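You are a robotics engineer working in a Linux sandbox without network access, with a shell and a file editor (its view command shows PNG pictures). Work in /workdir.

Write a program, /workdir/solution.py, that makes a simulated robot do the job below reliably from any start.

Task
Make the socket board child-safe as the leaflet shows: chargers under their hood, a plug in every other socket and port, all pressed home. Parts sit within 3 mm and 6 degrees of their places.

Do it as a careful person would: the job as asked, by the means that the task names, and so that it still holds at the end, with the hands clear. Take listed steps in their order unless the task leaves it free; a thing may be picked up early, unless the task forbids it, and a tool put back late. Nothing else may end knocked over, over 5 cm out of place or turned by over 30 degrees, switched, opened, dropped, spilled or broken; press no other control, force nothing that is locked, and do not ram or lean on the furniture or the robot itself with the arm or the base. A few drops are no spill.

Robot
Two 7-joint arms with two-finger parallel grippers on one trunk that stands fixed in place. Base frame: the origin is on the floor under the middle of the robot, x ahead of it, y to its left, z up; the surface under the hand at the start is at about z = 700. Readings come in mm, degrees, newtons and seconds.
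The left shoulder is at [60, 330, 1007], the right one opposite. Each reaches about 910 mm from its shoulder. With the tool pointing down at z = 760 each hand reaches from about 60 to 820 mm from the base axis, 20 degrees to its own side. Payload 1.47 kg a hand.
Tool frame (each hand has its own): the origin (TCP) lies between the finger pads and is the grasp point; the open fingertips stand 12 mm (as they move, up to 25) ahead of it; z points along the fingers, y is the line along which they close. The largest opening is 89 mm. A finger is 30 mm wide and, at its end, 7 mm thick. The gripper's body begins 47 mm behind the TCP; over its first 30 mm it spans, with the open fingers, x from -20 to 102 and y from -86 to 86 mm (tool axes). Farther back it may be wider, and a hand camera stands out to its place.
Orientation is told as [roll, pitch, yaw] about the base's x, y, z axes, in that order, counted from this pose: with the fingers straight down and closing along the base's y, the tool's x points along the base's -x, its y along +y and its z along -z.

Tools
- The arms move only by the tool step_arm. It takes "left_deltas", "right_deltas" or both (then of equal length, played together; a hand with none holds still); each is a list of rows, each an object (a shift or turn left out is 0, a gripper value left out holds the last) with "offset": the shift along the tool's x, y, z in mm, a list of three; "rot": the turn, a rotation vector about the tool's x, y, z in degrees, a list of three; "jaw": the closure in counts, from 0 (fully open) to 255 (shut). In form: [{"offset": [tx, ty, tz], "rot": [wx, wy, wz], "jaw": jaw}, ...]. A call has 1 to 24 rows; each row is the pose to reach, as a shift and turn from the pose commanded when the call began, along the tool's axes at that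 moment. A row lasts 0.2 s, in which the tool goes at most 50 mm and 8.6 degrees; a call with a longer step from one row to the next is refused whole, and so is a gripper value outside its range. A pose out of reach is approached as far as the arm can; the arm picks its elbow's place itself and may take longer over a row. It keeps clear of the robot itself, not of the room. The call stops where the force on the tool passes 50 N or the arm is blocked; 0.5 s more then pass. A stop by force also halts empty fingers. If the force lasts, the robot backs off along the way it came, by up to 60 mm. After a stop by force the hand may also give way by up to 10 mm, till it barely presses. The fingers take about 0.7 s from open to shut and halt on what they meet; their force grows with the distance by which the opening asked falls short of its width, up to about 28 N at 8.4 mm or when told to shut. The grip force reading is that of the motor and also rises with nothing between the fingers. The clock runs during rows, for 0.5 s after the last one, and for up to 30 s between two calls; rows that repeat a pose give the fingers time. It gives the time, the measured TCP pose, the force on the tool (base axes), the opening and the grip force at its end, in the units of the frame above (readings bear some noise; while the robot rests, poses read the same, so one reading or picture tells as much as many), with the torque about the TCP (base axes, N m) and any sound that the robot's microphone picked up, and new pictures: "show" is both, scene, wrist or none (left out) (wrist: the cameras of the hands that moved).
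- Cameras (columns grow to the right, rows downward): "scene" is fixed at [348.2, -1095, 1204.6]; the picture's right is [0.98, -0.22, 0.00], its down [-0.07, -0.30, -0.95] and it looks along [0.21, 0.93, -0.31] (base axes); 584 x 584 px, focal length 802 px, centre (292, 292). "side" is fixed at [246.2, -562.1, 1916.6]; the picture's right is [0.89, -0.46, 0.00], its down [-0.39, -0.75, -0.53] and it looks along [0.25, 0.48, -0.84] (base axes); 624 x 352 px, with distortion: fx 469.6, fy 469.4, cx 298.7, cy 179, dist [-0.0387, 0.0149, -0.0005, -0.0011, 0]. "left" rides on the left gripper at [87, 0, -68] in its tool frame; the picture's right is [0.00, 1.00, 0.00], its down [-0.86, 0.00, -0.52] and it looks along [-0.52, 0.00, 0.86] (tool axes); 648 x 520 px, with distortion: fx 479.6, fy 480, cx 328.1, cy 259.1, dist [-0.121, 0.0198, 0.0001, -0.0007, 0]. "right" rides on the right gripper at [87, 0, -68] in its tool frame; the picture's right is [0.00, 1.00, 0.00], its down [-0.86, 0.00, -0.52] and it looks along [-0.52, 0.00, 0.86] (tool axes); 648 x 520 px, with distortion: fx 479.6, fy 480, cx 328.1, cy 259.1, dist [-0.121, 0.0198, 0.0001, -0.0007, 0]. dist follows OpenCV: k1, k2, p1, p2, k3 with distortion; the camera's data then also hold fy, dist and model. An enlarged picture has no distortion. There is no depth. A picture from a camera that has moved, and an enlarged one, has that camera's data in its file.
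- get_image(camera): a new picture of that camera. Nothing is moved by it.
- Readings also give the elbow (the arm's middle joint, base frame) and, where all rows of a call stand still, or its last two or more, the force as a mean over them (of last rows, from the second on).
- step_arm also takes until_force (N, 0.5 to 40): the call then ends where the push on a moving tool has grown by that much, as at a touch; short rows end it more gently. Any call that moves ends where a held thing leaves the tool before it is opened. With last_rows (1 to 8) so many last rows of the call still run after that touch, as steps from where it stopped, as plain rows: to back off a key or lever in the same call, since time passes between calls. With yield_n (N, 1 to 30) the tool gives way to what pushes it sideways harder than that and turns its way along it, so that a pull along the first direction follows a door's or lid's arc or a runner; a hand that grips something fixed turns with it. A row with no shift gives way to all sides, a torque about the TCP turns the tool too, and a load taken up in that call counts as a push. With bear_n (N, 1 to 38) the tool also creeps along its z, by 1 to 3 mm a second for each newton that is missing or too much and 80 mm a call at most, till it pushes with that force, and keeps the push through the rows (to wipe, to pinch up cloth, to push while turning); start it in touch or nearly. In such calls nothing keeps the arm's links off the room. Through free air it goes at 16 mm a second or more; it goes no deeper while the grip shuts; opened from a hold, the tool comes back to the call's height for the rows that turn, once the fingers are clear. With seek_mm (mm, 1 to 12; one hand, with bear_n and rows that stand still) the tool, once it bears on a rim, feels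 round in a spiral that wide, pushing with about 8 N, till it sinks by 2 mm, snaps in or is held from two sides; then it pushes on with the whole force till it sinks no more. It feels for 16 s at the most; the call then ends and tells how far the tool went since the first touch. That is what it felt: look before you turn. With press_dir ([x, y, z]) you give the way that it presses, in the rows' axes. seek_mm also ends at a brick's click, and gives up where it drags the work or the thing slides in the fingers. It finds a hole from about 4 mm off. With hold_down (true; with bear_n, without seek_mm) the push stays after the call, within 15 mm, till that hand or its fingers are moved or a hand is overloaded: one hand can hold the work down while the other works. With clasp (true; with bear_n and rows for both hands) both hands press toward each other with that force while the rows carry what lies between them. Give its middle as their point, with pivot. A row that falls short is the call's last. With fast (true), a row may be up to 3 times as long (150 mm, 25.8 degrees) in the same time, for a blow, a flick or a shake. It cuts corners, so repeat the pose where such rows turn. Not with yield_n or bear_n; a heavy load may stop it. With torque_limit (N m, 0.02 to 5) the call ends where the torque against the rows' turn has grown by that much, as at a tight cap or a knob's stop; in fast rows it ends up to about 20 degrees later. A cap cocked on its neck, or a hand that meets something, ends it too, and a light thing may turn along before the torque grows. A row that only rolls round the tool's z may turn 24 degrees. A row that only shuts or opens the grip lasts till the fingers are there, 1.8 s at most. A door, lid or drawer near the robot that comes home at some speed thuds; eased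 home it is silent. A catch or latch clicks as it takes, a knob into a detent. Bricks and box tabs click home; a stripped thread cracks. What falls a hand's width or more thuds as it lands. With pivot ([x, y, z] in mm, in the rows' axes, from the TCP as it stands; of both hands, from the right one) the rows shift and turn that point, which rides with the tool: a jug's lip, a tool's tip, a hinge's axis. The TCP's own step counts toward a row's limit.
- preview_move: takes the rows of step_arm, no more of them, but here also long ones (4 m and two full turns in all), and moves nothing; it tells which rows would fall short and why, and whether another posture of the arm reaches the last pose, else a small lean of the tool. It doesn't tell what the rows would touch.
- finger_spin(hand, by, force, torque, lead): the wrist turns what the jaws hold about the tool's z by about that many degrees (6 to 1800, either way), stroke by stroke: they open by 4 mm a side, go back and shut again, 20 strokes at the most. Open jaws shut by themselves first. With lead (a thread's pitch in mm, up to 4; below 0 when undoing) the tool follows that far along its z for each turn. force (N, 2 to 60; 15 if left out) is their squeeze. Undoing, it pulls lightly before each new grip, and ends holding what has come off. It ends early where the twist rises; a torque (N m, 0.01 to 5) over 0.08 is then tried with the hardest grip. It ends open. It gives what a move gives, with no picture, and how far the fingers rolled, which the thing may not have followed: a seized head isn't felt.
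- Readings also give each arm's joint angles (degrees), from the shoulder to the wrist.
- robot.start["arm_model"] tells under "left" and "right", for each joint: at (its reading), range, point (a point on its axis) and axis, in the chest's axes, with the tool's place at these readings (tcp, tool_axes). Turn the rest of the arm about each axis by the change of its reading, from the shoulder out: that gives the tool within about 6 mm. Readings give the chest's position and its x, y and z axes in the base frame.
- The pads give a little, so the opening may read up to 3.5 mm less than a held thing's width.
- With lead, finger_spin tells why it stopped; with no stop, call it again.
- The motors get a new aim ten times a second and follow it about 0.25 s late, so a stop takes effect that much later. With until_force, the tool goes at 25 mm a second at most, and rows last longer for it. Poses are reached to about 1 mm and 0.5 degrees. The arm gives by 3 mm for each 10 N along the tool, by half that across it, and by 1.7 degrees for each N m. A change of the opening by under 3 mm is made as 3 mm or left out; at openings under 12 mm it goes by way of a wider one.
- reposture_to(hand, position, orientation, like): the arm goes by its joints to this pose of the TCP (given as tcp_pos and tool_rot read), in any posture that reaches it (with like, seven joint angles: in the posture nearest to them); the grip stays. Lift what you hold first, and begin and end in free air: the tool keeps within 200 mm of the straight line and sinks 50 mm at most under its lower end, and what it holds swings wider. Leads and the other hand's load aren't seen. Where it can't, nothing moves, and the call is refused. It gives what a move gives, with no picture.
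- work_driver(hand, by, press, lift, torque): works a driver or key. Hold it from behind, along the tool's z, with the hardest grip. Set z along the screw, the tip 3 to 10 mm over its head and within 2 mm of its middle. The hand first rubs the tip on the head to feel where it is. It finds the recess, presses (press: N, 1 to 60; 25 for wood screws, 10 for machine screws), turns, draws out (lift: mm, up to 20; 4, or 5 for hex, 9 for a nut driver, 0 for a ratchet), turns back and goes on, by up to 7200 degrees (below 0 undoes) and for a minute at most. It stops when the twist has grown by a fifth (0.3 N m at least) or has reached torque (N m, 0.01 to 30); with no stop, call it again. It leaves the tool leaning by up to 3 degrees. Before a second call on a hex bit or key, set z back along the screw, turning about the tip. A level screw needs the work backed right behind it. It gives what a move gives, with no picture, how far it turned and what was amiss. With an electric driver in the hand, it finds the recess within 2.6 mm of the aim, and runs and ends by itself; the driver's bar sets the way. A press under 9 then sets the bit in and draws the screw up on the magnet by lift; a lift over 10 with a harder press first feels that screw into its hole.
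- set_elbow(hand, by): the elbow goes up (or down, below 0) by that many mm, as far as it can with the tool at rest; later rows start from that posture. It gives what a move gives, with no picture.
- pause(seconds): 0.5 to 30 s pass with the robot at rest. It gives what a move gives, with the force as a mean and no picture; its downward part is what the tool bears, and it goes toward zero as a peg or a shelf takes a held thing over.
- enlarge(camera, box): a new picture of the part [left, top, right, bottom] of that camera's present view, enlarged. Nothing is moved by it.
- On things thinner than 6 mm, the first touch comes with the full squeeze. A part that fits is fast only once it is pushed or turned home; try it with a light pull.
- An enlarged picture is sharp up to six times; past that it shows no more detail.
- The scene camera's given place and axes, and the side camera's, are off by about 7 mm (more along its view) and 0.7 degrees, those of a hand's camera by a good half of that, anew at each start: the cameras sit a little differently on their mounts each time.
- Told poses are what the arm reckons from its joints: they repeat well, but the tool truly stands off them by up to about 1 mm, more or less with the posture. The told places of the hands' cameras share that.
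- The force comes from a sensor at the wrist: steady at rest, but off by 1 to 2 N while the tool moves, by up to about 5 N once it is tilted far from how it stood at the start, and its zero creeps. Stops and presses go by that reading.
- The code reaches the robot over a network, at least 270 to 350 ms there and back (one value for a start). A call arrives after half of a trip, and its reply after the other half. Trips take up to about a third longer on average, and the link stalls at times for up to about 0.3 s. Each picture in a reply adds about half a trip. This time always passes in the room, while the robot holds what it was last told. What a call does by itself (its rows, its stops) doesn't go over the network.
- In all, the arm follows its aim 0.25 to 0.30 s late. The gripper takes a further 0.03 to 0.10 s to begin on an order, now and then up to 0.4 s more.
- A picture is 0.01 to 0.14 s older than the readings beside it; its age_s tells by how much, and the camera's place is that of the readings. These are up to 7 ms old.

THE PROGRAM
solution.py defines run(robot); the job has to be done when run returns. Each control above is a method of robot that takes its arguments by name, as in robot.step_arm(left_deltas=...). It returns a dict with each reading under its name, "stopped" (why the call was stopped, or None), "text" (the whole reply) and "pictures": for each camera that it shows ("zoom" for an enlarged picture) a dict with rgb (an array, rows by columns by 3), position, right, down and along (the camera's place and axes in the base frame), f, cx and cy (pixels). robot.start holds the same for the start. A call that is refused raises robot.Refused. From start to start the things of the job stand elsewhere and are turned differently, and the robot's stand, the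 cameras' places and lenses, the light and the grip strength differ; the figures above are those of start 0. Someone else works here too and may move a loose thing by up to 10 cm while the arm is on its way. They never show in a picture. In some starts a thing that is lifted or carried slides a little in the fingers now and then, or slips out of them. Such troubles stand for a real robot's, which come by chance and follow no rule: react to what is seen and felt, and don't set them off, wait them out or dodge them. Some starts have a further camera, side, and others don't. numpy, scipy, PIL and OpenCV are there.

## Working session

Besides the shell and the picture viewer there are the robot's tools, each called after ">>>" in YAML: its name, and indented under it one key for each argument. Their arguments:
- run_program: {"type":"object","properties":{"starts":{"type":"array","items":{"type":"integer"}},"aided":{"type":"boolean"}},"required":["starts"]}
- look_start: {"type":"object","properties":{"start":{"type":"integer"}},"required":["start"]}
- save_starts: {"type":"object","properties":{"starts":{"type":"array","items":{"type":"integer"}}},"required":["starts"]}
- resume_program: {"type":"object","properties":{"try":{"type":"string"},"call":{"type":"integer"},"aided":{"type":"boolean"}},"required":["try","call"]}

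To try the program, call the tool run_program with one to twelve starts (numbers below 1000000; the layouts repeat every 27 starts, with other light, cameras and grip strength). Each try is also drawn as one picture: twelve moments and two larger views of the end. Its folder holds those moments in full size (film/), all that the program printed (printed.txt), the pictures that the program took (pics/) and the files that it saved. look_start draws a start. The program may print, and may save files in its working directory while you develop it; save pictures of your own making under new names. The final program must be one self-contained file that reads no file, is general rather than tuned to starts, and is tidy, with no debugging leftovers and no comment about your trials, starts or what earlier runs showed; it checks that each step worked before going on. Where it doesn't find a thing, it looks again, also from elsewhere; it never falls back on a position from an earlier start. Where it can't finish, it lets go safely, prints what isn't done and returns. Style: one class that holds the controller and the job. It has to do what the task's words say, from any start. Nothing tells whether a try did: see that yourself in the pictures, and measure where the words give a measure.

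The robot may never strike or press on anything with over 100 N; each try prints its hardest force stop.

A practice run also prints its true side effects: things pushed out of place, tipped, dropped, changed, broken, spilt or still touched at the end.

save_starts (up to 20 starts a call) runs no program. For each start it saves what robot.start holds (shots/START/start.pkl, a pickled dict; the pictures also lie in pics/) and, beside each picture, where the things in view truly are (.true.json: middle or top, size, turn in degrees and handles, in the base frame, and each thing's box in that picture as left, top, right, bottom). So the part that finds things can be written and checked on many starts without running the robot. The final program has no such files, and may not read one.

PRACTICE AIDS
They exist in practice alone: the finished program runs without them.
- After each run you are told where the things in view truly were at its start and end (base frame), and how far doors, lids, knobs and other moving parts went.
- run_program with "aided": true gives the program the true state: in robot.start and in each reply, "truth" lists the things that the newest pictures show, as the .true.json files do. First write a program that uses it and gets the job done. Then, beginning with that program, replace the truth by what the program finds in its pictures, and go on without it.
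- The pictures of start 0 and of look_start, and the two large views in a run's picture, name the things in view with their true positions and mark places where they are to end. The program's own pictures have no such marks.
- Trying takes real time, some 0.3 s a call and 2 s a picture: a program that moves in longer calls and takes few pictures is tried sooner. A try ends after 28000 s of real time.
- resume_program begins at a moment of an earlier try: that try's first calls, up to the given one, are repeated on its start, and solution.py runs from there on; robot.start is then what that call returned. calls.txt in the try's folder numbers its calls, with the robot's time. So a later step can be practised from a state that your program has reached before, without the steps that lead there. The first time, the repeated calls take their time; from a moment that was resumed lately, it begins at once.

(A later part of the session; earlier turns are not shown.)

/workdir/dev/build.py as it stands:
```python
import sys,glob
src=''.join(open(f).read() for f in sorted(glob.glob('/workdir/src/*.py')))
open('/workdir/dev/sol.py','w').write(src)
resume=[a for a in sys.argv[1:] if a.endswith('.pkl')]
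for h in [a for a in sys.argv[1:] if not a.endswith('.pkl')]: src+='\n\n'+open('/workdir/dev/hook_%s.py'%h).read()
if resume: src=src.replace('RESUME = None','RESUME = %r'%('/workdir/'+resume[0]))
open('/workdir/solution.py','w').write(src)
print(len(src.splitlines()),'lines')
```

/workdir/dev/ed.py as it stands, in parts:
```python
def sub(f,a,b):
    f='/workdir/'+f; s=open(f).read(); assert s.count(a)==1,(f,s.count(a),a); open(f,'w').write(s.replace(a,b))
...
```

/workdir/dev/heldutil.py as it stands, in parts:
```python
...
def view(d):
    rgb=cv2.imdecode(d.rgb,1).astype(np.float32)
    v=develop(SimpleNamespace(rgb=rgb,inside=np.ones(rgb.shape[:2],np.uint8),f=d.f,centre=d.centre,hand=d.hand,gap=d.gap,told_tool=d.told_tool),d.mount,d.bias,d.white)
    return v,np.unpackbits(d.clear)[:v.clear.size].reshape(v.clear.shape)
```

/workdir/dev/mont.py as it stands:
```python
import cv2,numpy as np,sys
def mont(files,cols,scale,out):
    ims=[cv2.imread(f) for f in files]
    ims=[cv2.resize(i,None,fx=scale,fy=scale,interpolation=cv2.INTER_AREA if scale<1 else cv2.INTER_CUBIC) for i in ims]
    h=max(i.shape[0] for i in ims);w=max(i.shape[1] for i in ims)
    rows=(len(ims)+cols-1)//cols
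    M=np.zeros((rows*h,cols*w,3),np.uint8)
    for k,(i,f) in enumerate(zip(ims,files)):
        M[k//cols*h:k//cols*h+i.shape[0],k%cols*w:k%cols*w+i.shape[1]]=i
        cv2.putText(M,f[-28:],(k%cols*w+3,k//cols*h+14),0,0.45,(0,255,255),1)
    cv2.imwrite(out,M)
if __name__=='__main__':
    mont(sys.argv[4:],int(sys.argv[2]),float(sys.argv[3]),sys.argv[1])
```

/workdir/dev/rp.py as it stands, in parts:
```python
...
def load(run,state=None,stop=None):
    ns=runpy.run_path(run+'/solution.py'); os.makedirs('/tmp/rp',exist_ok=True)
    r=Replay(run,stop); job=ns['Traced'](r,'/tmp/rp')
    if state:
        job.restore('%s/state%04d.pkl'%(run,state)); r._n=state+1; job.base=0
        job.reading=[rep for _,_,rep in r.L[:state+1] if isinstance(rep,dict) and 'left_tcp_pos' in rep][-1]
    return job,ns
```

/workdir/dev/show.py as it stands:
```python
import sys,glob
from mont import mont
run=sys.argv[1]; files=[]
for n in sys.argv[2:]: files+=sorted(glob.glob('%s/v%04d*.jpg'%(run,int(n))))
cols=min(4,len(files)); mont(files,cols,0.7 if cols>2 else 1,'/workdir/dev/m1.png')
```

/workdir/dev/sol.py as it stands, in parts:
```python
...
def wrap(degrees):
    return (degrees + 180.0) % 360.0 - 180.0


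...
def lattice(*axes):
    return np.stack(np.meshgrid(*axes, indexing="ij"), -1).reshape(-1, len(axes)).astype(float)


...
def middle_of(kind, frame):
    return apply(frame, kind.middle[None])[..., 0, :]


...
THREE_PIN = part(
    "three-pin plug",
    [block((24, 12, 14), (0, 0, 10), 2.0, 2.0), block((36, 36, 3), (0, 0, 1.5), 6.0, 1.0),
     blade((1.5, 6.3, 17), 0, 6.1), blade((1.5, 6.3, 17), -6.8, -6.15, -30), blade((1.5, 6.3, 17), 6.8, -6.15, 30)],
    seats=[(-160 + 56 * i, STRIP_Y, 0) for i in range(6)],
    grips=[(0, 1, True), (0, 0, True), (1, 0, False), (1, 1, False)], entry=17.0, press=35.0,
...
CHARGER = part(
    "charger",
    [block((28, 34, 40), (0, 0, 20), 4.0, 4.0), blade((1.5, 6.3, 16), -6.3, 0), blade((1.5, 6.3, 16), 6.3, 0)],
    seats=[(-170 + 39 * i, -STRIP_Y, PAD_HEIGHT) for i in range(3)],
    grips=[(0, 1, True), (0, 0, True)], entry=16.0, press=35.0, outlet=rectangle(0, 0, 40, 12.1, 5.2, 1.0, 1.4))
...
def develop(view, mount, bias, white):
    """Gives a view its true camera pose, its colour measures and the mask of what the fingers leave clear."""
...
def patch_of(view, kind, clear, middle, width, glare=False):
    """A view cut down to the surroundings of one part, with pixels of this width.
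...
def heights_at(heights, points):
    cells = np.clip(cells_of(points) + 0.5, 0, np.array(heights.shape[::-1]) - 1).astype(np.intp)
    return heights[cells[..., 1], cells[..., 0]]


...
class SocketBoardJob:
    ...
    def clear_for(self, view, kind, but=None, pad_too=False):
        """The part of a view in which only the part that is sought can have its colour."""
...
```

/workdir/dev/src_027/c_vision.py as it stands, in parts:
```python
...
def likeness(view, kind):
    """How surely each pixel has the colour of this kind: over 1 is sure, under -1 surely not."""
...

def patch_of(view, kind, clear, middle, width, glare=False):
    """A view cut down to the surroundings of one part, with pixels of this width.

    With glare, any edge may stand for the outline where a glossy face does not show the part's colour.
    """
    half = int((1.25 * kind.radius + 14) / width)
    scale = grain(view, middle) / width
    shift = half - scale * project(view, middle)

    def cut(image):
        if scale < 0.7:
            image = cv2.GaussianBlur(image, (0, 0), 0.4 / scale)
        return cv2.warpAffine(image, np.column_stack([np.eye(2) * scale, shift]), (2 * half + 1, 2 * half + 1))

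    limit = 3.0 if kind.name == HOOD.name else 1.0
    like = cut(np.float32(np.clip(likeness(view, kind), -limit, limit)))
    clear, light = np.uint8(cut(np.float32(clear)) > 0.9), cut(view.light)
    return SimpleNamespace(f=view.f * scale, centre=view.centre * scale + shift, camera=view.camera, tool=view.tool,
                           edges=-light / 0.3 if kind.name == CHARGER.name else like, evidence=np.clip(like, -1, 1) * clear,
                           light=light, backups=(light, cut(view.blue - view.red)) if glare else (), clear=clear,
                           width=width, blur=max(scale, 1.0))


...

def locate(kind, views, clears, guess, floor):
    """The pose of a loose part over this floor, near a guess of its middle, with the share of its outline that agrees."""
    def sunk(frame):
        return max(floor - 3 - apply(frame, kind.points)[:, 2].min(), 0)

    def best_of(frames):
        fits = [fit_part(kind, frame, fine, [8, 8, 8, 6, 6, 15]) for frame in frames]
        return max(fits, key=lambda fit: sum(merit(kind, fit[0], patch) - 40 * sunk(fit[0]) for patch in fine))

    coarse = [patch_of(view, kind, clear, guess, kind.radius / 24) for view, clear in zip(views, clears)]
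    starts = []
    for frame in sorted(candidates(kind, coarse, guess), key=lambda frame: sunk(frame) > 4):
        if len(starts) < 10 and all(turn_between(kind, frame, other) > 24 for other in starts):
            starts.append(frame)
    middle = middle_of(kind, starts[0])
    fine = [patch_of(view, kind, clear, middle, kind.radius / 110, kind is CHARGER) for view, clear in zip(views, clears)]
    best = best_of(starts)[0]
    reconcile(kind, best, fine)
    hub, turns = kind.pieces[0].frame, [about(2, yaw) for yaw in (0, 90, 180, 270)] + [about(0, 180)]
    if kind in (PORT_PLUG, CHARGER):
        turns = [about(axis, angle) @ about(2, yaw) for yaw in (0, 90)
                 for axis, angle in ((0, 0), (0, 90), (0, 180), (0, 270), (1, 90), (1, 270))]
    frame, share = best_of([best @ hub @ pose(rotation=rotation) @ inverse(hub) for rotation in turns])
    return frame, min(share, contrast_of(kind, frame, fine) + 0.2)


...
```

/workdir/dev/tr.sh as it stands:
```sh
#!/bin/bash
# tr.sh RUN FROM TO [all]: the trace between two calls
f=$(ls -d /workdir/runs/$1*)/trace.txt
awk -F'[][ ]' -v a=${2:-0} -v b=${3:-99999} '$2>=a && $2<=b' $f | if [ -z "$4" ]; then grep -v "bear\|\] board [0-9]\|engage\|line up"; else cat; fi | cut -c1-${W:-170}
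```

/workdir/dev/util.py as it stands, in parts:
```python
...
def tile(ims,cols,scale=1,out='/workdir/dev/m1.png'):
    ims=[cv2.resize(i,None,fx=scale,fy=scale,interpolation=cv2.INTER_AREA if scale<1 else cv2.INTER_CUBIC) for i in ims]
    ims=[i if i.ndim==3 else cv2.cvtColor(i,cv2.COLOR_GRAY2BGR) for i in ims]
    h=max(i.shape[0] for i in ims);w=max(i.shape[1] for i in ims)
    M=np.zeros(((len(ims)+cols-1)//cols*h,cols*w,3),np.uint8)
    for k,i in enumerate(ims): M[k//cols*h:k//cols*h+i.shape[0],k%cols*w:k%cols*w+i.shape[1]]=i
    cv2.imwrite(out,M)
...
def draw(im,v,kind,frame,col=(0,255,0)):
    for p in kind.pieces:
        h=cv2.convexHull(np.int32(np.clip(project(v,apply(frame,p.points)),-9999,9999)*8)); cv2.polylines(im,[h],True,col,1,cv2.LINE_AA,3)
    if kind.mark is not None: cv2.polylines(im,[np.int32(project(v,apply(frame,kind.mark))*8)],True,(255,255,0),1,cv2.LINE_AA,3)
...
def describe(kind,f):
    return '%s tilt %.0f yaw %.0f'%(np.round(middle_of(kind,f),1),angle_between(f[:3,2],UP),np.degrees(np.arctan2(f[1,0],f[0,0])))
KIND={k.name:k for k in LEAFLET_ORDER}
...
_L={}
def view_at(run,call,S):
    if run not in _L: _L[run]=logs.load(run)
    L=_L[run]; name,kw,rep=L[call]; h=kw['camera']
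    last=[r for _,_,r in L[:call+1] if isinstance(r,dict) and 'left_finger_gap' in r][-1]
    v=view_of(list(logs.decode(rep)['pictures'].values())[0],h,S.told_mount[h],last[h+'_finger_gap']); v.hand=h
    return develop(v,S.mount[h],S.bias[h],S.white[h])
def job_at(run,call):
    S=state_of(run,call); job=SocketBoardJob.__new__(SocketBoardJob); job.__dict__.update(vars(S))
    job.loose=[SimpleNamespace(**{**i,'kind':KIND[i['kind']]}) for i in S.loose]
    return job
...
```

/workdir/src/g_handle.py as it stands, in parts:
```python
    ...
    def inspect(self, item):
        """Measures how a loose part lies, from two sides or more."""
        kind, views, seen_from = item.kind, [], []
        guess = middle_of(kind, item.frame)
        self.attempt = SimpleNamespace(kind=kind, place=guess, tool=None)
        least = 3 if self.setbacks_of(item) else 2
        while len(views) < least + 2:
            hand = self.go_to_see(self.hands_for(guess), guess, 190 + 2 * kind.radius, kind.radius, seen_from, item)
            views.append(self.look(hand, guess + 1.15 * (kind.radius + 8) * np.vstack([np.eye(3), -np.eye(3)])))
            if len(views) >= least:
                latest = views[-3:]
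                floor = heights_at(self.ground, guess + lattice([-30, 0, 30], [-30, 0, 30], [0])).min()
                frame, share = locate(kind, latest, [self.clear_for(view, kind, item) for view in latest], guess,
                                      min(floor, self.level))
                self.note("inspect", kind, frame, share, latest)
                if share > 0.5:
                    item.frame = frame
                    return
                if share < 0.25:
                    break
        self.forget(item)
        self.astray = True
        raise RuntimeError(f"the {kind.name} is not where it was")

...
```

```bash
cd /workdir/dev && cat > collect_insp.py <<'EOF'
from util import *
import re,os,util
os.makedirs('insp',exist_ok=True)
for run in sorted(glob.glob('/workdir/runs/%s'%sys.argv[1])):
    out=[]; lines=open(run+'/trace.txt').read().splitlines(); util._L.clear(); L=logs.load(run); util._L[run]=L
    for i,l in enumerate(lines):
        m=re.match(r'\[(\d+) \d+\] === deliver (.*) \[(.*)\]',l)
        if not m: continue
        c0=int(m[1]); kind=KIND[m[2]]; place=np.array(m[3].split(),float)
        if not os.path.exists(run+'/state%04d.pkl'%c0): continue
        res=[]
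        for l2 in lines[i+1:]:
            m2=re.match(r'\[(\d+) \d+\] inspect .*? \[(.*?)\] tilt (\d+) yaw (-?\d+) share (\S+)',l2)
            if m2: res.append((int(m2[1]),eval(m2[2]),int(m2[3]),int(m2[4]),float(m2[5])))
            if '] plan' in l2 or 'SETBACK' in l2 or '=== ' in l2: break
        if not res: continue
        job=job_at(run,c0); item=min([x for x in job.loose if x.kind is kind],key=lambda x:np.linalg.norm(middle_of(kind,x.frame)-place))
        calls=[c for c in range(c0+1,res[-1][0]+1) if L[c][0]=='enlarge']
        views=[]
        for c in calls:
            v=view_at(run,c,job)
            views.append(dict(call=c,rgb=cv2.imencode('.png',np.uint8(np.clip(v.rgb,0,255)))[1],f=v.f,centre=v.centre,hand=v.hand,gap=v.gap,told_tool=v.told_tool,mount=job.mount[v.hand],bias=job.bias[v.hand],white=job.white[v.hand],clear=np.packbits(job.clear_for(v,kind,item))))
        guess=middle_of(kind,item.frame)
        floor=min(heights_at(job.ground, guess + lattice([-30, 0, 30], [-30, 0, 30], [0])).min(),job.level)
        out.append(dict(kind=kind.name,call=c0,prior=item.frame,floor=floor,views=views,res=res))
    pickle.dump(out,open('insp/%s.pkl'%os.path.basename(run),'wb')); print(run,len(out),flush=True)
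EOF
cat > insputil.py <<'EOF'
from util import *
def cases(kind,pat='*'):
    for f in sorted(glob.glob('/workdir/dev/insp/%s.pkl'%pat)):
        for d in pickle.load(open(f,'rb')):
            if d['kind'].startswith(kind):
                d=SimpleNamespace(**d); d.run=f.split('/')[-1][:-4]; d.kind=KIND[d.kind]; yield d
def vw(d):
    d=SimpleNamespace(**d); rgb=cv2.imdecode(d.rgb,1).astype(np.float32)
    v=develop(SimpleNamespace(rgb=rgb,inside=np.ones(rgb.shape[:2],np.uint8),f=d.f,centre=d.centre,hand=d.hand,gap=d.gap,told_tool=d.told_tool),d.mount,d.bias,d.white)
    return v,np.unpackbits(d.clear)[:v.clear.size].reshape(v.clear.shape)
EOF
(python collect_insp.py '029*' & python collect_insp.py '02[47]*'; wait) 2>&1 | tail -20; python collect_insp.py '022*' | tail; du -sh insp
```

```text
/workdir/runs/024_start36 17
/workdir/runs/029_start49 19
/workdir/runs/024_start37 15
/workdir/runs/029_start50 19
/workdir/runs/024_start39 20
/workdir/runs/029_start51 23
/workdir/runs/029_start52 17
/workdir/runs/024_start40 26
/workdir/runs/029_start53 17
/workdir/runs/024_start41 17
/workdir/runs/029_start62 20
/workdir/runs/024_start42 19
/workdir/runs/027_start43 17
/workdir/runs/027_start44 17
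/workdir/runs/027_start45 15
/workdir/runs/027_start46 17
/workdir/runs/027_start47 19
/workdir/runs/027_start48 18
/workdir/runs/022_start28 19
/workdir/runs/022_start29 20
/workdir/runs/022_start31 21
/workdir/runs/022_start32 17
/workdir/runs/022_start33 18
/workdir/runs/022_start35 22
384M	insp
```

```bash
cd /workdir/dev && cat > t32.py <<'EOF'
from insputil import *
import collections
for kn in ('three','two','port','charger','hood'):
    C=list(cases(kn)); first=np.array([d.res[0][4] for d in C])
    print(kn,len(C),'first share pct',np.percentile(first,[5,10,25,50,75]))
    for d in C:
        if d.res[0][4]<0.62: print('   ',d.run,d.call,describe(d.kind,d.prior),[(r[2],r[3],r[4]) for r in d.res])
d=[d for d in cases('charger','029_start51') if d.call==594][0]
V=[vw(x) for x in d.views]; ims=[]
guess=middle_of(CHARGER,d.prior)
for v,c in V:
    p=patch_of(v,CHARGER,c,guess,CHARGER.radius/110,True)
    im=cv2.applyColorMap(np.uint8((p.evidence+1)*127),cv2.COLORMAP_JET); draw(im,p,CHARGER,d.prior,(255,255,255)); ims.append(im)
for v,c in V:
    p=patch_of(v,CHARGER,c,guess,CHARGER.radius/110,True)
    ims.append(np.uint8(np.clip(p.light*60+200,0,255)))
tile(ims,4,1)
EOF
python t32.py
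```

```text
three 178 first share pct [0.67 0.77 0.86 0.93 0.97]
    022_start28 89 [596.  534.  741.2] tilt 131 yaw 91 [(43, -159, 0.25)]
    024_start37 261 [852.9 265.5 736.4] tilt 1 yaw -170 [(62, 90, 0.0)]
    024_start39 121 [680.3 448.8 724.1] tilt 62 yaw 167 [(60, 143, 0.11)]
    024_start42 271 [723.6 322.6 737.3] tilt 2 yaw -177 [(64, -24, 0.04)]
    027_start45 257 [902.4 266.6 737.7] tilt 1 yaw 8 [(44, -8, 0.0)]
    027_start47 227 [742.  398.1 737.7] tilt 1 yaw 172 [(116, 58, 0.01)]
    029_start51 241 [815.7 421.  737.3] tilt 1 yaw 29 [(62, 135, 0.0)]
    029_start62 230 [564.4 395.4 722.3] tilt 1 yaw 4 [(115, -30, 0.0)]
two 68 first share pct [0.82 0.84 0.87 0.89 0.93]
port 94 first share pct [0.74 0.75 0.78 0.82 0.86]
charger 71 first share pct [0.25 0.72 0.78 0.8  0.83]
    024_start39 552 [585.5 355.6 759.7] tilt 180 yaw -89 [(3, -60, 0.2)]
    027_start48 640 [598.3 304.6 756.8] tilt 1 yaw 93 [(0, -64, 0.25), (1, 90, 0.63)]
    029_start51 594 [536.9 404.3 753. ] tilt 0 yaw 88 [(178, -115, 0.25), (4, 91, 0.44), (5, -90, 0.34)]
    029_start51 630 [463.1 165.8 706.4] tilt 90 yaw -97 [(92, -180, 0.18)]
    029_start51 656 [ 578.5 -436.   714.6] tilt 90 yaw -90 [(89, -107, 0.08)]
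hood 38 first share pct [0.81 0.84 0.88 0.93 0.94]
```

View /workdir/dev/m1.png

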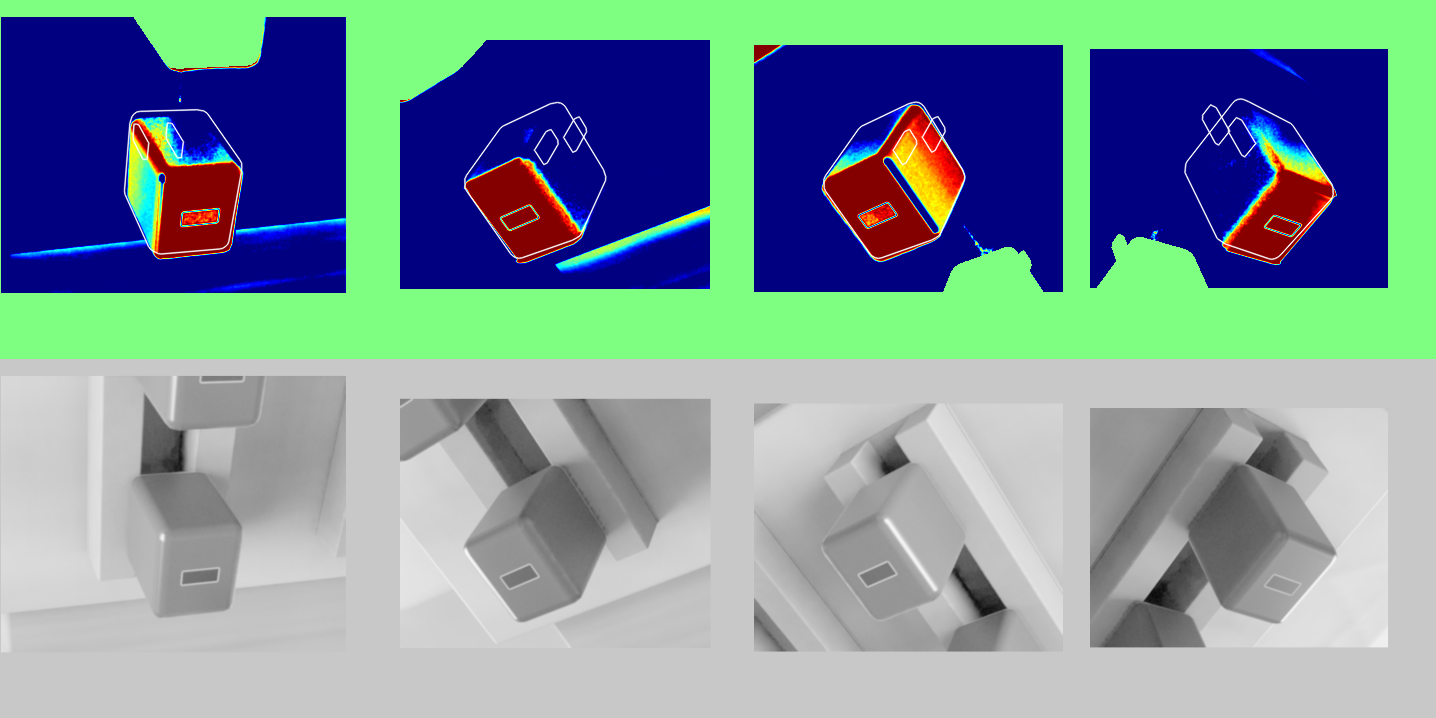

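```bash
cd /workdir/dev && cp -r ../src src_029 && cat > t33.py <<'EOF'
from insputil import *
k=CHARGER; out={}
for d in cases('charger'):
    V=[vw(x) for x in d.views[:2]]; views,clears=zip(*V); t=time.time()
    if 'prior' in sys.argv: f,s=locate(k,views,clears,d.prior,d.floor)
    else: f,s=locate(k,views,clears,middle_of(k,d.prior),d.floor)
    r=d.res[-1]; e=np.linalg.norm(middle_of(k,f)-r[1]); out[d.run,d.call]=s
    if s<0.72 or e>1.0: print(d.run,d.call,describe(k,f),'%.2f'%s,'was',r,'%.1fs'%(time.time()-t),flush=True)
print(np.percentile(list(out.values()),[5,10,25,50,75]))
EOF
python - <<'EOF'
from ed import *
sub('../src/c_vision.py','''    like = cut(np.float32(np.clip(likeness(view, kind), -limit, limit)))
''','''    like = cut(np.float32(np.clip(likeness(view, kind), -limit, limit)))
    if kind is CHARGER and close:
        like = np.maximum(like, np.minimum((-cut(view.light) - 0.7) / 0.2, 0.2))
''')
sub('../src/c_vision.py','width, glare=False):','width, glare=False, close=True):')
EOF
cat ed.py; python build.py log trace; time python t33.py
```

```text
def sub(f,a,b):
    f='/workdir/'+f; s=open(f).read(); assert s.count(a)==1,(f,s.count(a),a); open(f,'w').write(s.replace(a,b))
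def span(f,a,b,new):
    f='/workdir/'+f; s=open(f).read(); i=s.index(a); j=s.index(b,i+1) if b else len(s); open(f,'w').write(s[:i]+new+s[j:])
2247 lines
022_start29 661 [598.8 454.5 754.4] tilt 1 yaw 90 0.69 was (667, (598.8, 454.5, 754.4), 1, 90, 0.69) 0.9s
024_start39 552 [585.2 357.4 757.9] tilt 3 yaw -60 0.20 was (559, (585.2, 357.4, 757.9), 3, -60, 0.2) 0.6s
027_start46 553 [650.7 354.2 754.2] tilt 2 yaw 90 0.72 was (559, (650.7, 354.2, 754.2), 2, 90, 0.72) 1.0s
027_start48 640 [599.4 310.  755.3] tilt 0 yaw -64 0.25 was (649, (599.6, 306.3, 756.7), 1, 90, 0.63) 0.7s
029_start51 594 [535.1 404.2 756.6] tilt 178 yaw -115 0.25 was (611, (535.3, 408.2, 759.5), 5, -90, 0.34) 0.7s
029_start51 630 [464.3 162.2 712. ] tilt 92 yaw -180 0.18 was (637, (464.3, 162.2, 712.0), 92, -180, 0.18) 0.7s
029_start51 656 [ 575.3 -432.2  714.4] tilt 89 yaw -107 0.08 was (662, (575.3, -432.2, 714.4), 89, -107, 0.08) 0.6s
029_start52 590 [599.3 454.9 755.2] tilt 1 yaw 90 0.66 was (596, (599.3, 454.9, 755.2), 1, 90, 0.66) 0.9s
[0.25 0.72 0.78 0.8  0.83]Traceback (most recent call last):
  File "<stdin>", line 2, in <module>
  File "/workdir/dev/ed.py", line 2, in sub
    f='/workdir/'+f; s=open(f).read(); assert s.count(a)==1,(f,s.count(a),a); open(f,'w').write(s.replace(a,b))
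                       ~~~~^^^
FileNotFoundError: [Errno 2] No such file or directory: '/workdir/../src/c_vision.py'

real	1m3.891s
user	1m3.986s
sys	0m0.416s
```

```bash
cd /workdir/dev && python - <<'EOF'
from ed import *
sub('src/c_vision.py','''    like = cut(np.float32(np.clip(likeness(view, kind), -limit, limit)))
    clear, light = np.uint8(cut(np.float32(clear)) > 0.9), cut(view.light)
''','''    like = cut(np.float32(np.clip(likeness(view, kind), -limit, limit)))
    clear, light = np.uint8(cut(np.float32(clear)) > 0.9), cut(view.light)
    if kind is CHARGER:
        like = np.maximum(like, np.minimum((-light - DARK[0]) / DARK[1], DARK[2]))
''')
sub('src/c_vision.py','def patch_of(','DARK = [0.7, 0.2, 0.2]\ndef patch_of(')
EOF
python build.py log trace; sed -i 's/^k=CHARGER; out={}/k=CHARGER; out={}; sol.DARK[:]=eval(sys.argv[1])/' t33.py
(python t33.py 0.7,0.2,0.2 > o1.txt & python t33.py 0.7,0.4,0.0 > o2.txt; wait); cat o1.txt; echo; cat o2.txt
```

```text
2250 lines
022_start29 661 [596.8 442.2 744.7] tilt 178 yaw -176 0.24 was (667, (598.8, 454.5, 754.4), 1, 90, 0.69) 0.7s
022_start32 520 [599.2 354.7 754.9] tilt 1 yaw 90 0.66 was (526, (599.2, 354.7, 754.9), 1, 90, 0.8) 0.8s
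022_start32 552 [663.4 354.6 754.7] tilt 1 yaw 90 0.72 was (558, (663.4, 354.6, 754.6), 1, 90, 0.83) 0.7s
024_start39 552 [584.6 354.6 755.6] tilt 1 yaw 90 0.76 was (559, (585.2, 357.4, 757.9), 3, -60, 0.2) 0.9s
024_start39 578 [648.8 354.3 754.9] tilt 1 yaw 90 0.69 was (585, (649.0, 354.4, 755.4), 1, -90, 0.78) 0.9s
024_start40 547 [599.  303.8 754.4] tilt 0 yaw 90 0.71 was (553, (599.0, 303.8, 754.4), 0, 90, 0.78) 0.9s
024_start40 623 [660.9 301.3 754.6] tilt 0 yaw 89 0.72 was (633, (660.9, 301.6, 754.8), 0, 89, 0.79) 0.9s
027_start48 640 [599.3 305.3 755.1] tilt 0 yaw 90 0.68 was (649, (599.6, 306.3, 756.7), 1, 90, 0.63) 0.7s
029_start49 605 [599.3 305.4 755.2] tilt 1 yaw 90 0.69 was (611, (599.3, 305.4, 755.2), 1, 90, 0.82) 0.7s
029_start50 732 [664.  354.1 752.7] tilt 1 yaw 90 0.82 was (738, (664.3, 354.7, 753.7), 1, 90, 0.84) 1.0s
029_start51 594 [535.6 403.8 753.2] tilt 1 yaw 90 0.80 was (611, (535.3, 408.2, 759.5), 5, -90, 0.34) 0.7s
029_start51 630 [464.3 162.2 712. ] tilt 92 yaw -180 0.18 was (637, (464.3, 162.2, 712.0), 92, -180, 0.18) 0.6s
029_start51 656 [ 573.9 -435.2  719.1] tilt 89 yaw -95 0.16 was (662, (575.3, -432.2, 714.4), 89, -107, 0.08) 0.7s
029_start51 716 [664.3 403.5 753.7] tilt 1 yaw 90 0.79 was (722, (664.8, 404.5, 755.2), 1, -90, 0.8) 1.0s
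029_start52 590 [594.4 445.4 737.5] tilt 174 yaw -178 0.36 was (596, (599.3, 454.9, 755.2), 1, 90, 0.66) 0.9s
[0.51 0.69 0.75 0.79 0.82]

022_start29 661 [598.8 454.5 754.5] tilt 1 yaw -90 0.58 was (667, (598.8, 454.5, 754.4), 1, 90, 0.69) 0.9s
022_start31 602 [599.1 354.3 754.9] tilt 0 yaw 90 0.71 was (608, (599.2, 354.3, 754.8), 0, 90, 0.76) 0.9s
022_start32 520 [599.2 354.7 754.9] tilt 1 yaw 90 0.66 was (526, (599.2, 354.7, 754.9), 1, 90, 0.8) 0.9s
022_start32 552 [663.4 354.6 754.6] tilt 1 yaw 90 0.70 was (558, (663.4, 354.6, 754.6), 1, 90, 0.83) 0.8s
024_start39 552 [584.6 354.6 755.6] tilt 1 yaw 90 0.75 was (559, (585.2, 357.4, 757.9), 3, -60, 0.2) 0.7s
024_start39 578 [648.8 354.3 754.9] tilt 1 yaw 90 0.68 was (585, (649.0, 354.4, 755.4), 1, -90, 0.78) 0.7s
024_start40 547 [599.  303.8 754.4] tilt 0 yaw 90 0.69 was (553, (599.0, 303.8, 754.4), 0, 90, 0.78) 0.7s
024_start40 623 [660.9 301.3 754.6] tilt 0 yaw 89 0.68 was (633, (660.9, 301.6, 754.8), 0, 89, 0.79) 0.8s
024_start42 613 [600.4 305.5 754.8] tilt 1 yaw 90 0.71 was (619, (600.4, 305.5, 754.8), 1, 90, 0.78) 1.0s
027_start46 588 [715.1 353.4 754.5] tilt 1 yaw 90 0.71 was (594, (715.1, 353.4, 754.5), 1, 90, 0.82) 1.0s
027_start47 580 [600.8 404.8 754.5] tilt 1 yaw 90 0.72 was (586, (600.8, 404.7, 754.4), 1, 90, 0.77) 1.0s
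027_start48 640 [599.3 305.3 755.1] tilt 0 yaw 90 0.67 was (649, (599.6, 306.3, 756.7), 1, 90, 0.63) 0.9s
029_start49 605 [599.3 305.4 755.2] tilt 1 yaw 90 0.69 was (611, (599.3, 305.4, 755.2), 1, 90, 0.82) 0.7s
029_start50 732 [664.  354.1 752.7] tilt 1 yaw 90 0.80 was (738, (664.3, 354.7, 753.7), 1, 90, 0.84) 0.7s
029_start51 594 [535.6 403.8 753.2] tilt 1 yaw 90 0.78 was (611, (535.3, 408.2, 759.5), 5, -90, 0.34) 0.7s
029_start51 630 [463.9 160.  712.8] tilt 87 yaw -9 0.24 was (637, (464.3, 162.2, 712.0), 92, -180, 0.18) 0.7s
029_start51 656 [ 572.  -435.8  729. ] tilt 180 yaw 90 0.32 was (662, (575.3, -432.2, 714.4), 89, -107, 0.08) 0.7s
029_start51 716 [664.3 403.4 753.7] tilt 1 yaw 90 0.75 was (722, (664.8, 404.5, 755.2), 1, -90, 0.8) 0.7s
029_start52 590 [594.4 445.5 737.4] tilt 174 yaw -178 0.35 was (596, (599.3, 454.9, 755.2), 1, 90, 0.66) 0.6s
029_start53 560 [663.7 304.  754.7] tilt 1 yaw 90 0.72 was (566, (663.8, 304.0, 754.9), 1, 90, 0.85) 0.6s
[0.62 0.68 0.73 0.77 0.79]
```

```bash
cd /workdir/dev && python - <<'EOF'
from ed import *
sub('src/c_vision.py','''def locate(kind, views, clears, guess, floor):
    """The pose of a loose part over this floor, near a guess of its middle, with the share of its outline that agrees."""
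''','''def locate(kind, views, clears, expected, floor):
    """The pose of a loose part over this floor, near the expected one, with the share of its outline that agrees."""
''')
sub('src/c_vision.py','''    coarse = [patch_of(view, kind, clear, guess, kind.radius / 24) for view, clear in zip(views, clears)]
''','''    guess = middle_of(kind, expected)
    coarse = [patch_of(view, kind, clear, guess, kind.radius / 24) for view, clear in zip(views, clears)]
''')
sub('src/c_vision.py','''    best = best_of(starts)[0]
''','''    best = best_of(starts + [expected] * DARK[3])[0]
''')
sub('src/g_handle.py','''for view in latest], guess,
                                      min(floor, self.level))''','''for view in latest],
                                      item.frame, min(floor, self.level))''')
EOF
sed -i 's/^    if .prior. in sys.argv: f,s/    f,s/; /^    else: f,s/d' t33.py
python build.py log trace
(python t33.py 0.7,0.4,-0.4,0 > o1.txt & python t33.py 0.7,0.4,-1,1 > o2.txt; wait); cat o1.txt; echo; cat o2.txt;  python t33.py 0.7,0.4,-0.4,1
```

```text
2251 lines
022_start29 661 [599.2 454.9 755.5] tilt 1 yaw 90 0.60 was (667, (598.8, 454.5, 754.4), 1, 90, 0.69) 0.6s
022_start31 602 [599.1 354.3 754.8] tilt 0 yaw 90 0.71 was (608, (599.2, 354.3, 754.8), 0, 90, 0.76) 0.7s
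022_start32 520 [599.2 354.7 754.9] tilt 1 yaw 90 0.70 was (526, (599.2, 354.7, 754.9), 1, 90, 0.8) 0.7s
024_start39 552 [584.6 354.6 755.6] tilt 1 yaw 90 0.74 was (559, (585.2, 357.4, 757.9), 3, -60, 0.2) 0.8s
024_start39 578 [648.8 354.3 755. ] tilt 1 yaw 90 0.70 was (585, (649.0, 354.4, 755.4), 1, -90, 0.78) 0.7s
024_start40 547 [599.  303.8 754.4] tilt 0 yaw 90 0.71 was (553, (599.0, 303.8, 754.4), 0, 90, 0.78) 0.7s
024_start40 623 [660.9 301.3 754.6] tilt 0 yaw 89 0.70 was (633, (660.9, 301.6, 754.8), 0, 89, 0.79) 0.7s
024_start42 613 [600.4 305.5 754.8] tilt 0 yaw 90 0.72 was (619, (600.4, 305.5, 754.8), 1, 90, 0.78) 0.7s
027_start48 640 [599.3 305.3 755.1] tilt 0 yaw 90 0.70 was (649, (599.6, 306.3, 756.7), 1, 90, 0.63) 0.7s
029_start51 594 [535.6 403.8 753.2] tilt 1 yaw 90 0.76 was (611, (535.3, 408.2, 759.5), 5, -90, 0.34) 0.7s
029_start51 630 [463.9 160.  712.8] tilt 87 yaw -9 0.24 was (637, (464.3, 162.2, 712.0), 92, -180, 0.18) 0.6s
029_start51 656 [ 572.2 -438.6  714.4] tilt 90 yaw -92 0.20 was (662, (575.3, -432.2, 714.4), 89, -107, 0.08) 0.6s
029_start51 716 [664.3 403.4 753.7] tilt 1 yaw 90 0.75 was (722, (664.8, 404.5, 755.2), 1, -90, 0.8) 0.7s
029_start52 590 [593.2 449.1 742.3] tilt 84 yaw -90 0.41 was (596, (599.3, 454.9, 755.2), 1, 90, 0.66) 0.6s
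[0.65 0.7  0.74 0.77 0.79]

022_start29 661 [598.8 454.5 754.4] tilt 1 yaw 90 0.69 was (667, (598.8, 454.5, 754.4), 1, 90, 0.69) 0.9s
024_start39 552 [584.6 354.7 755.7] tilt 1 yaw -90 0.73 was (559, (585.2, 357.4, 757.9), 3, -60, 0.2) 0.7s
027_start46 553 [650.7 354.2 754.2] tilt 2 yaw 90 0.72 was (559, (650.7, 354.2, 754.2), 2, 90, 0.72) 0.9s
027_start48 640 [599.3 305.3 755.1] tilt 0 yaw 90 0.77 was (649, (599.6, 306.3, 756.7), 1, 90, 0.63) 0.7s
029_start51 594 [535.6 403.8 753.2] tilt 1 yaw 90 0.76 was (611, (535.3, 408.2, 759.5), 5, -90, 0.34) 0.7s
029_start51 630 [464.3 162.2 712. ] tilt 92 yaw -180 0.18 was (637, (464.3, 162.2, 712.0), 92, -180, 0.18) 0.7s
029_start51 656 [ 575.8 -436.7  715.1] tilt 92 yaw -90 0.17 was (662, (575.3, -432.2, 714.4), 89, -107, 0.08) 0.7s
029_start51 716 [664.3 403.4 753.7] tilt 1 yaw 90 0.81 was (722, (664.8, 404.5, 755.2), 1, -90, 0.8) 0.7s
029_start52 590 [599.3 454.9 755.2] tilt 1 yaw 90 0.66 was (596, (599.3, 454.9, 755.2), 1, 90, 0.66) 0.6s
[0.7  0.75 0.78 0.81 0.83]
022_start29 661 [599.2 454.9 755.5] tilt 1 yaw 90 0.60 was (667, (598.8, 454.5, 754.4), 1, 90, 0.69) 0.7s
022_start31 602 [599.1 354.3 754.8] tilt 0 yaw 90 0.71 was (608, (599.2, 354.3, 754.8), 0, 90, 0.76) 0.7s
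022_start32 520 [599.2 354.7 754.9] tilt 1 yaw 90 0.70 was (526, (599.2, 354.7, 754.9), 1, 90, 0.8) 0.7s
024_start39 552 [584.6 354.6 755.6] tilt 1 yaw 90 0.74 was (559, (585.2, 357.4, 757.9), 3, -60, 0.2) 0.7s
024_start39 578 [648.8 354.3 755. ] tilt 1 yaw 90 0.70 was (585, (649.0, 354.4, 755.4), 1, -90, 0.78) 0.7s
024_start40 547 [599.  303.8 754.4] tilt 0 yaw 90 0.71 was (553, (599.0, 303.8, 754.4), 0, 90, 0.78) 0.7s
024_start40 623 [660.9 301.3 754.6] tilt 0 yaw 89 0.70 was (633, (660.9, 301.6, 754.8), 0, 89, 0.79) 1.0s
024_start42 613 [600.4 305.5 754.8] tilt 0 yaw 90 0.72 was (619, (600.4, 305.5, 754.8), 1, 90, 0.78) 0.7s
027_start48 640 [599.3 305.3 755.1] tilt 0 yaw 90 0.70 was (649, (599.6, 306.3, 756.7), 1, 90, 0.63) 1.0s
029_start51 594 [535.6 403.8 753.2] tilt 1 yaw 90 0.76 was (611, (535.3, 408.2, 759.5), 5, -90, 0.34) 0.7s
029_start51 630 [463.9 160.  712.8] tilt 87 yaw -9 0.24 was (637, (464.3, 162.2, 712.0), 92, -180, 0.18) 0.7s
029_start51 656 [ 572.2 -438.6  714.4] tilt 90 yaw -92 0.20 was (662, (575.3, -432.2, 714.4), 89, -107, 0.08) 0.7s
029_start51 716 [664.3 403.4 753.7] tilt 1 yaw 90 0.75 was (722, (664.8, 404.5, 755.2), 1, -90, 0.8) 1.1s
029_start52 590 [593.2 449.1 742.3] tilt 84 yaw -90 0.41 was (596, (599.3, 454.9, 755.2), 1, 90, 0.66) 0.7s
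[0.65 0.7  0.74 0.77 0.79]
```

```bash
cd /workdir/dev && python - <<'EOF'
from ed import *
sub('src/c_vision.py','''    if kind is CHARGER:
        like = np.maximum(like, np.minimum((-light - DARK[0]) / DARK[1], DARK[2]))
''','')
sub('src/c_vision.py','DARK = [0.7, 0.2, 0.2]\n','')
sub('src/c_vision.py','[expected] * DARK[3]','[expected]')
EOF
python build.py log trace
cat > t33.py <<'EOF'
from insputil import *
for kn in sys.argv[1:]:
  out={}
  for d in cases(kn):
    k=d.kind; V=[vw(x) for x in d.views[:2]]; views,clears=zip(*V); t=time.time()
    f,s=locate(k,views,clears,d.prior,d.floor)
    r=d.res[-1]; e=np.linalg.norm(middle_of(k,f)-r[1]); out[d.run,d.call]=s
    yaw=np.degrees(np.arctan2(f[1,0],f[0,0])); dy=abs(wrap(yaw-r[3])) if k is THREE_PIN else min(abs(wrap(yaw-r[3])),abs(wrap(yaw-r[3]+180)))
    if s<r[4]-0.08 or e>1.0 or dy>5: print(d.run,d.call,describe(k,f),'%.2f'%s,'was',r,'%.1fs'%(time.time()-t),flush=True)
  print(kn,np.percentile(list(out.values()),[5,10,25,50,75]))
EOF
(python t33.py three > o1.txt & python t33.py two port hood > o2.txt; wait); cat o1.txt; echo; cat o2.txt; bash tr.sh 029_start49 218 300
```

```text
2248 lines
024_start37 261 [845.5 277.9 751.1] tilt 62 yaw 135 0.00 was (270, (857.3, 284.6, 737.4), 62, 90, 0.0) 0.9s
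024_start42 271 [727.7 300.4 733.7] tilt 66 yaw -35 0.10 was (282, (726.8, 300.6, 736.0), 64, -24, 0.04) 1.1s
027_start45 257 [890.7 272.6 756.8] tilt 62 yaw -90 0.00 was (266, (884.4, 260.5, 751.3), 44, -8, 0.0) 0.8s
027_start47 227 [745.6 397.  764. ] tilt 115 yaw -75 0.00 was (238, (747.9, 397.1, 762.4), 116, 58, 0.01) 1.1s
029_start51 241 [819.3 425.4 758.1] tilt 114 yaw 42 0.01 was (252, (813.1, 430.3, 755.7), 62, 135, 0.0) 1.0s
029_start62 230 [573.5 407.5 734.6] tilt 115 yaw -45 0.00 was (239, (561.3, 396.1, 740.3), 115, -30, 0.0) 1.1s
three [0.67 0.77 0.85 0.93 0.97]

two [0.82 0.84 0.87 0.89 0.93]
port [0.74 0.75 0.78 0.83 0.86]
022_start35 776 [826.4  76.2 781.9] tilt 90 yaw -136 0.85 was (787, (826.4, 76.2, 781.8), 90, -173, 0.86) 0.6s
hood [0.81 0.84 0.89 0.93 0.94]
[221 365] seated three-pin plug [455.4, -7.8, 763.1] tilt 1 yaw 136 share 0.96 [-0.26, 0.14, -0.23]
[221 365] === deliver three-pin plug [841. 261. 734.]
[227 376] inspect three-pin plug [840.3, 260.1, 734.4] tilt 60 yaw -119 share 0.81
[227 376] plan left w 36.0 skew -20 seat None cost 15.1 pitch 97 end [709.9, 64.4, 732.7] tilt 62 tooltilt 36
[231 384] before the grasp three-pin plug [840.4, 259.8, 735.3] tilt 60 yaw -119 share 1.00
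[235 393] SETBACK the fingers did not close on the three-pin plug as planned
[235 393] === deliver three-pin plug [840. 260. 735.]
[247 412] inspect three-pin plug [838.6, 263.8, 734.8] tilt 60 yaw -115 share 0.91
[247 412] plan left w 12.0 skew -20 seat None cost 15.8 pitch 90 end [709.9, 64.4, 732.7] tilt 62 tooltilt 28
[250 421] before the grasp three-pin plug [838.6, 263.3, 735.1] tilt 60 yaw -114 share 0.99
[251 424] STOP stopped in row 7 (left hand): the force on the tool changed by as much as was asked; the commanded pose now lies on the row's line, as far along as the too
[252 426] SETBACK the fingers met something on the way to the three-pin plug
[252 426] === deliver three-pin plug [839. 263. 735.]
[263 445] inspect three-pin plug [837.9, 260.2, 734.7] tilt 60 yaw -101 share 0.91
[263 445] plan left w 42.0 skew 0 seat R cost 5.1 pitch 107 end [786.5, -22.5, 733.5] tilt 60 tooltilt 55
[267 457] before the grasp three-pin plug [838.0, 259.2, 735.2] tilt 60 yaw -101 share 0.99
[285 488] inspect three-pin plug [790.2, -18.7, 735.1] tilt 59 yaw -150 share 0.97
[285 488] plan right w 12.0 skew 0 seat None cost 12.0 pitch 90 end [769.6, -296.6, 732.2] tilt 44 tooltilt 51
[286 498] straighten left [  15.   51.   16.   63.  -10.   50. -125.]
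[289 504] before the grasp three-pin plug [791.0, -19.0, 735.1] tilt 60 yaw -151 share 1.00
[293 510] in hand three-pin plug [790.8, -18.9, 775.6] tilt 60 yaw -151 share 1.00 moved [0.6, -0.0, -0.1] [0.1, -0.6, -0.1]
[297 518] in hand three-pin plug [770.4, -299.7, 757.3] tilt 44 yaw 128 share 0.92 moved [-0.2, 0.1, 1.0] [-0.1, 0.2, 0.1]
[300 524] STOP stopped in row 9 (right hand): the force on the tool changed by as much as was asked; the commanded pose now lies on the row's line, as far along as the to
```

```bash
cd /workdir/dev && python show.py ../runs/029_start49 227 231 247 250 && bash tr.sh 029_start62 485 525
```

```text
[485 755] seated port plug [509.9, -136.1, 762.2] tilt 0 yaw 79 share 1.00 [0.14, 0.52, -1.08]
[485 755] === deliver port plug [ 587. -420.  741.]
[491 763] inspect port plug [586.8, -420.1, 741.0] tilt 5 yaw 89 share 0.77
[491 763] plan right w 13.0 skew 0 seat 2 cost 1.6 pitch 0 end [498.5, -195.2, 757.4] tilt 0 tooltilt 0
[494 767] before the grasp port plug [587.3, -419.8, 741.4] tilt 5 yaw 88 share 0.80
[498 773] in hand port plug [589.2, -421.1, 784.4] tilt 21 yaw 87 share 0.93 moved [3.9, 0.1, -2.9] [-0.3, -21.0, 0.5]
[498 773] SETBACK no free seat can be reached with the port plug held so
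[514 798] straighten right [ 14.  12.  20.  81. -25.  60.  40.]
[523 807] listed [('port ', [633, -421, 746]), ('port ', [679, -421, 747]), ('port ', [587, -422, 743]), ('hood', [790, -416, 744]), ('charg', [664, 304, 753]), ('charg',
[523 807] === deliver port plug [ 633. -421.  746.]
[524 816] straighten left [ 10.  13.  25.  80. -26.  62.  41.]
```

View /workdir/dev/m1.png

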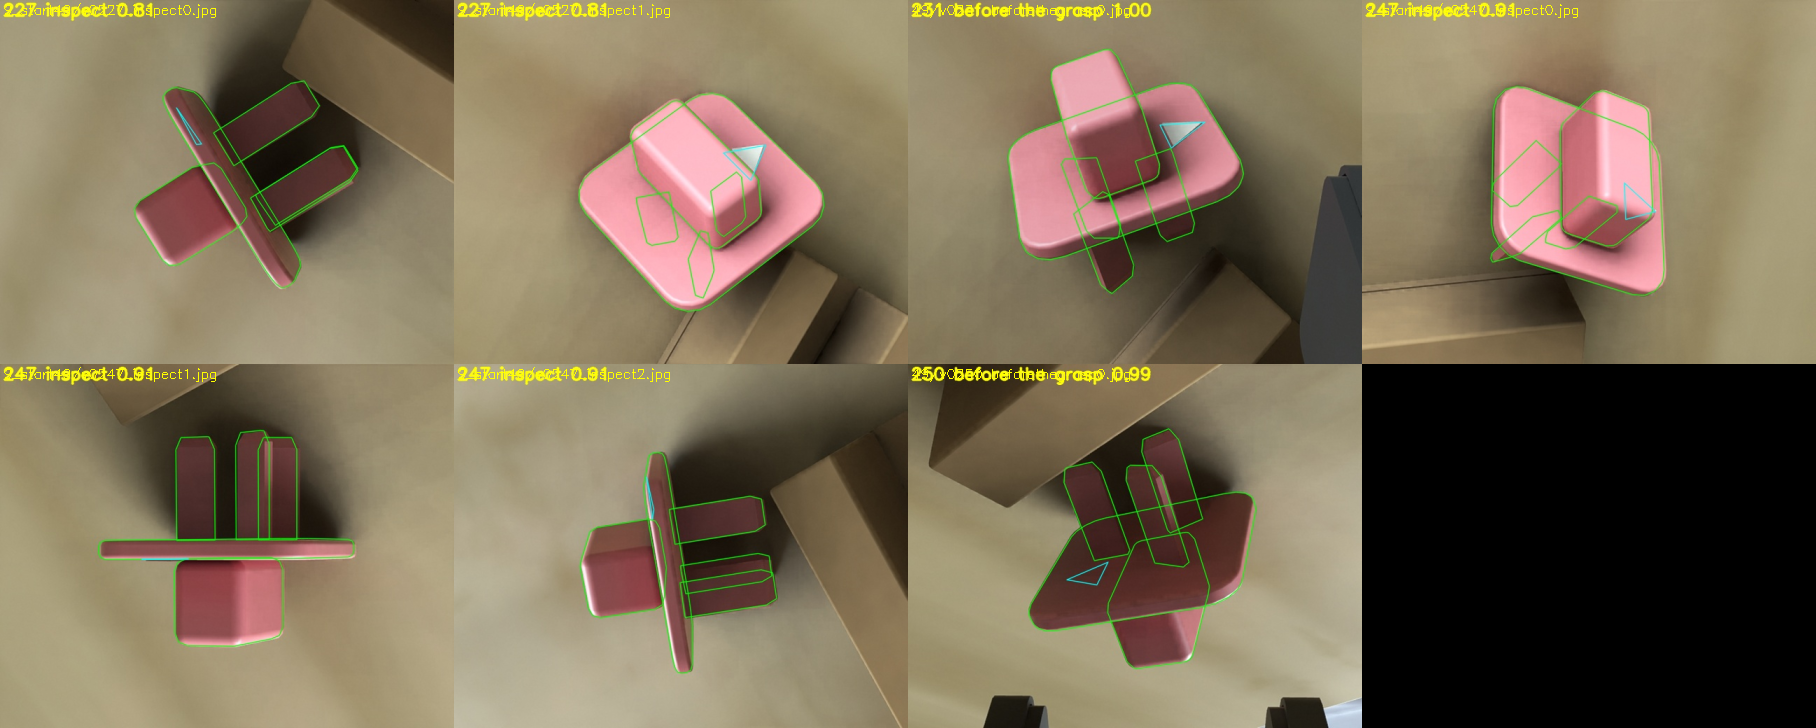

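```bash
cd /workdir/dev && for r in 022 023 024 025 026 027 028 029; do python sm.py $r 2>/dev/null | grep -E "^#|sk-?[0-9]" | grep -B1 "sk" | grep -v "^--" | cut -c1-230; done
```

```text
# 022_start29
725 hood i.94/t90 L:w44,p30,sk20>0 !!@744 the fingers did not close on the hood as planned!! 
# 022_start31
145 three i.83/t60 L:w12,p30,sk-10>2 b0.35 S0.9/.00 
452 port i.00/t90 R:w18,p30,sk20>N h.98(3,4|-0)@466 i.00/t0 R:w18,p0>1 S-0.8/.00 
701 hood i.88/t90 R:w44,p23,sk-10>0 h.20(-4,-3|0)@720 !!@720 the hood is not to be made out in the fingers!! STOP@723( hand): the held thing left the tool; the ) L00001 
744 hood i.89/t90 R:w44,p38,sk10>0 h.28(4,5|-10)@763 !!@763 the hood is not to be made out in the fingers!! 
# 022_start35
733 hood i.81/t90 R:w56,p90>N i.85/t90 L:w14,p23,sk-20>0 !!@776 the fingers did not close on the hood as planned!! 
776 hood i.86/t90 L:w14,p23,sk-20>0 !!@794 the fingers did not close on the hood as planned!! 
794 hood i.85/t90 L:w14,p23,sk-20>0 !!@813 the fingers did not close on the hood as planned!!
# 027_start47
157 three i.79/t59 L:w12,p15,sk-20>3 h.00(-4,3|-3)@174 snap S1.0/.00 
# 029_start49
221 three i.81/t60 L:w36,p97,sk-20>N !!@235 the fingers did not close on the three-pin plug as planned!! 
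235 three i.91/t60 L:w12,p90,sk-20>N !!@252 the fingers met something on the way to the three-pin plug!! 
```

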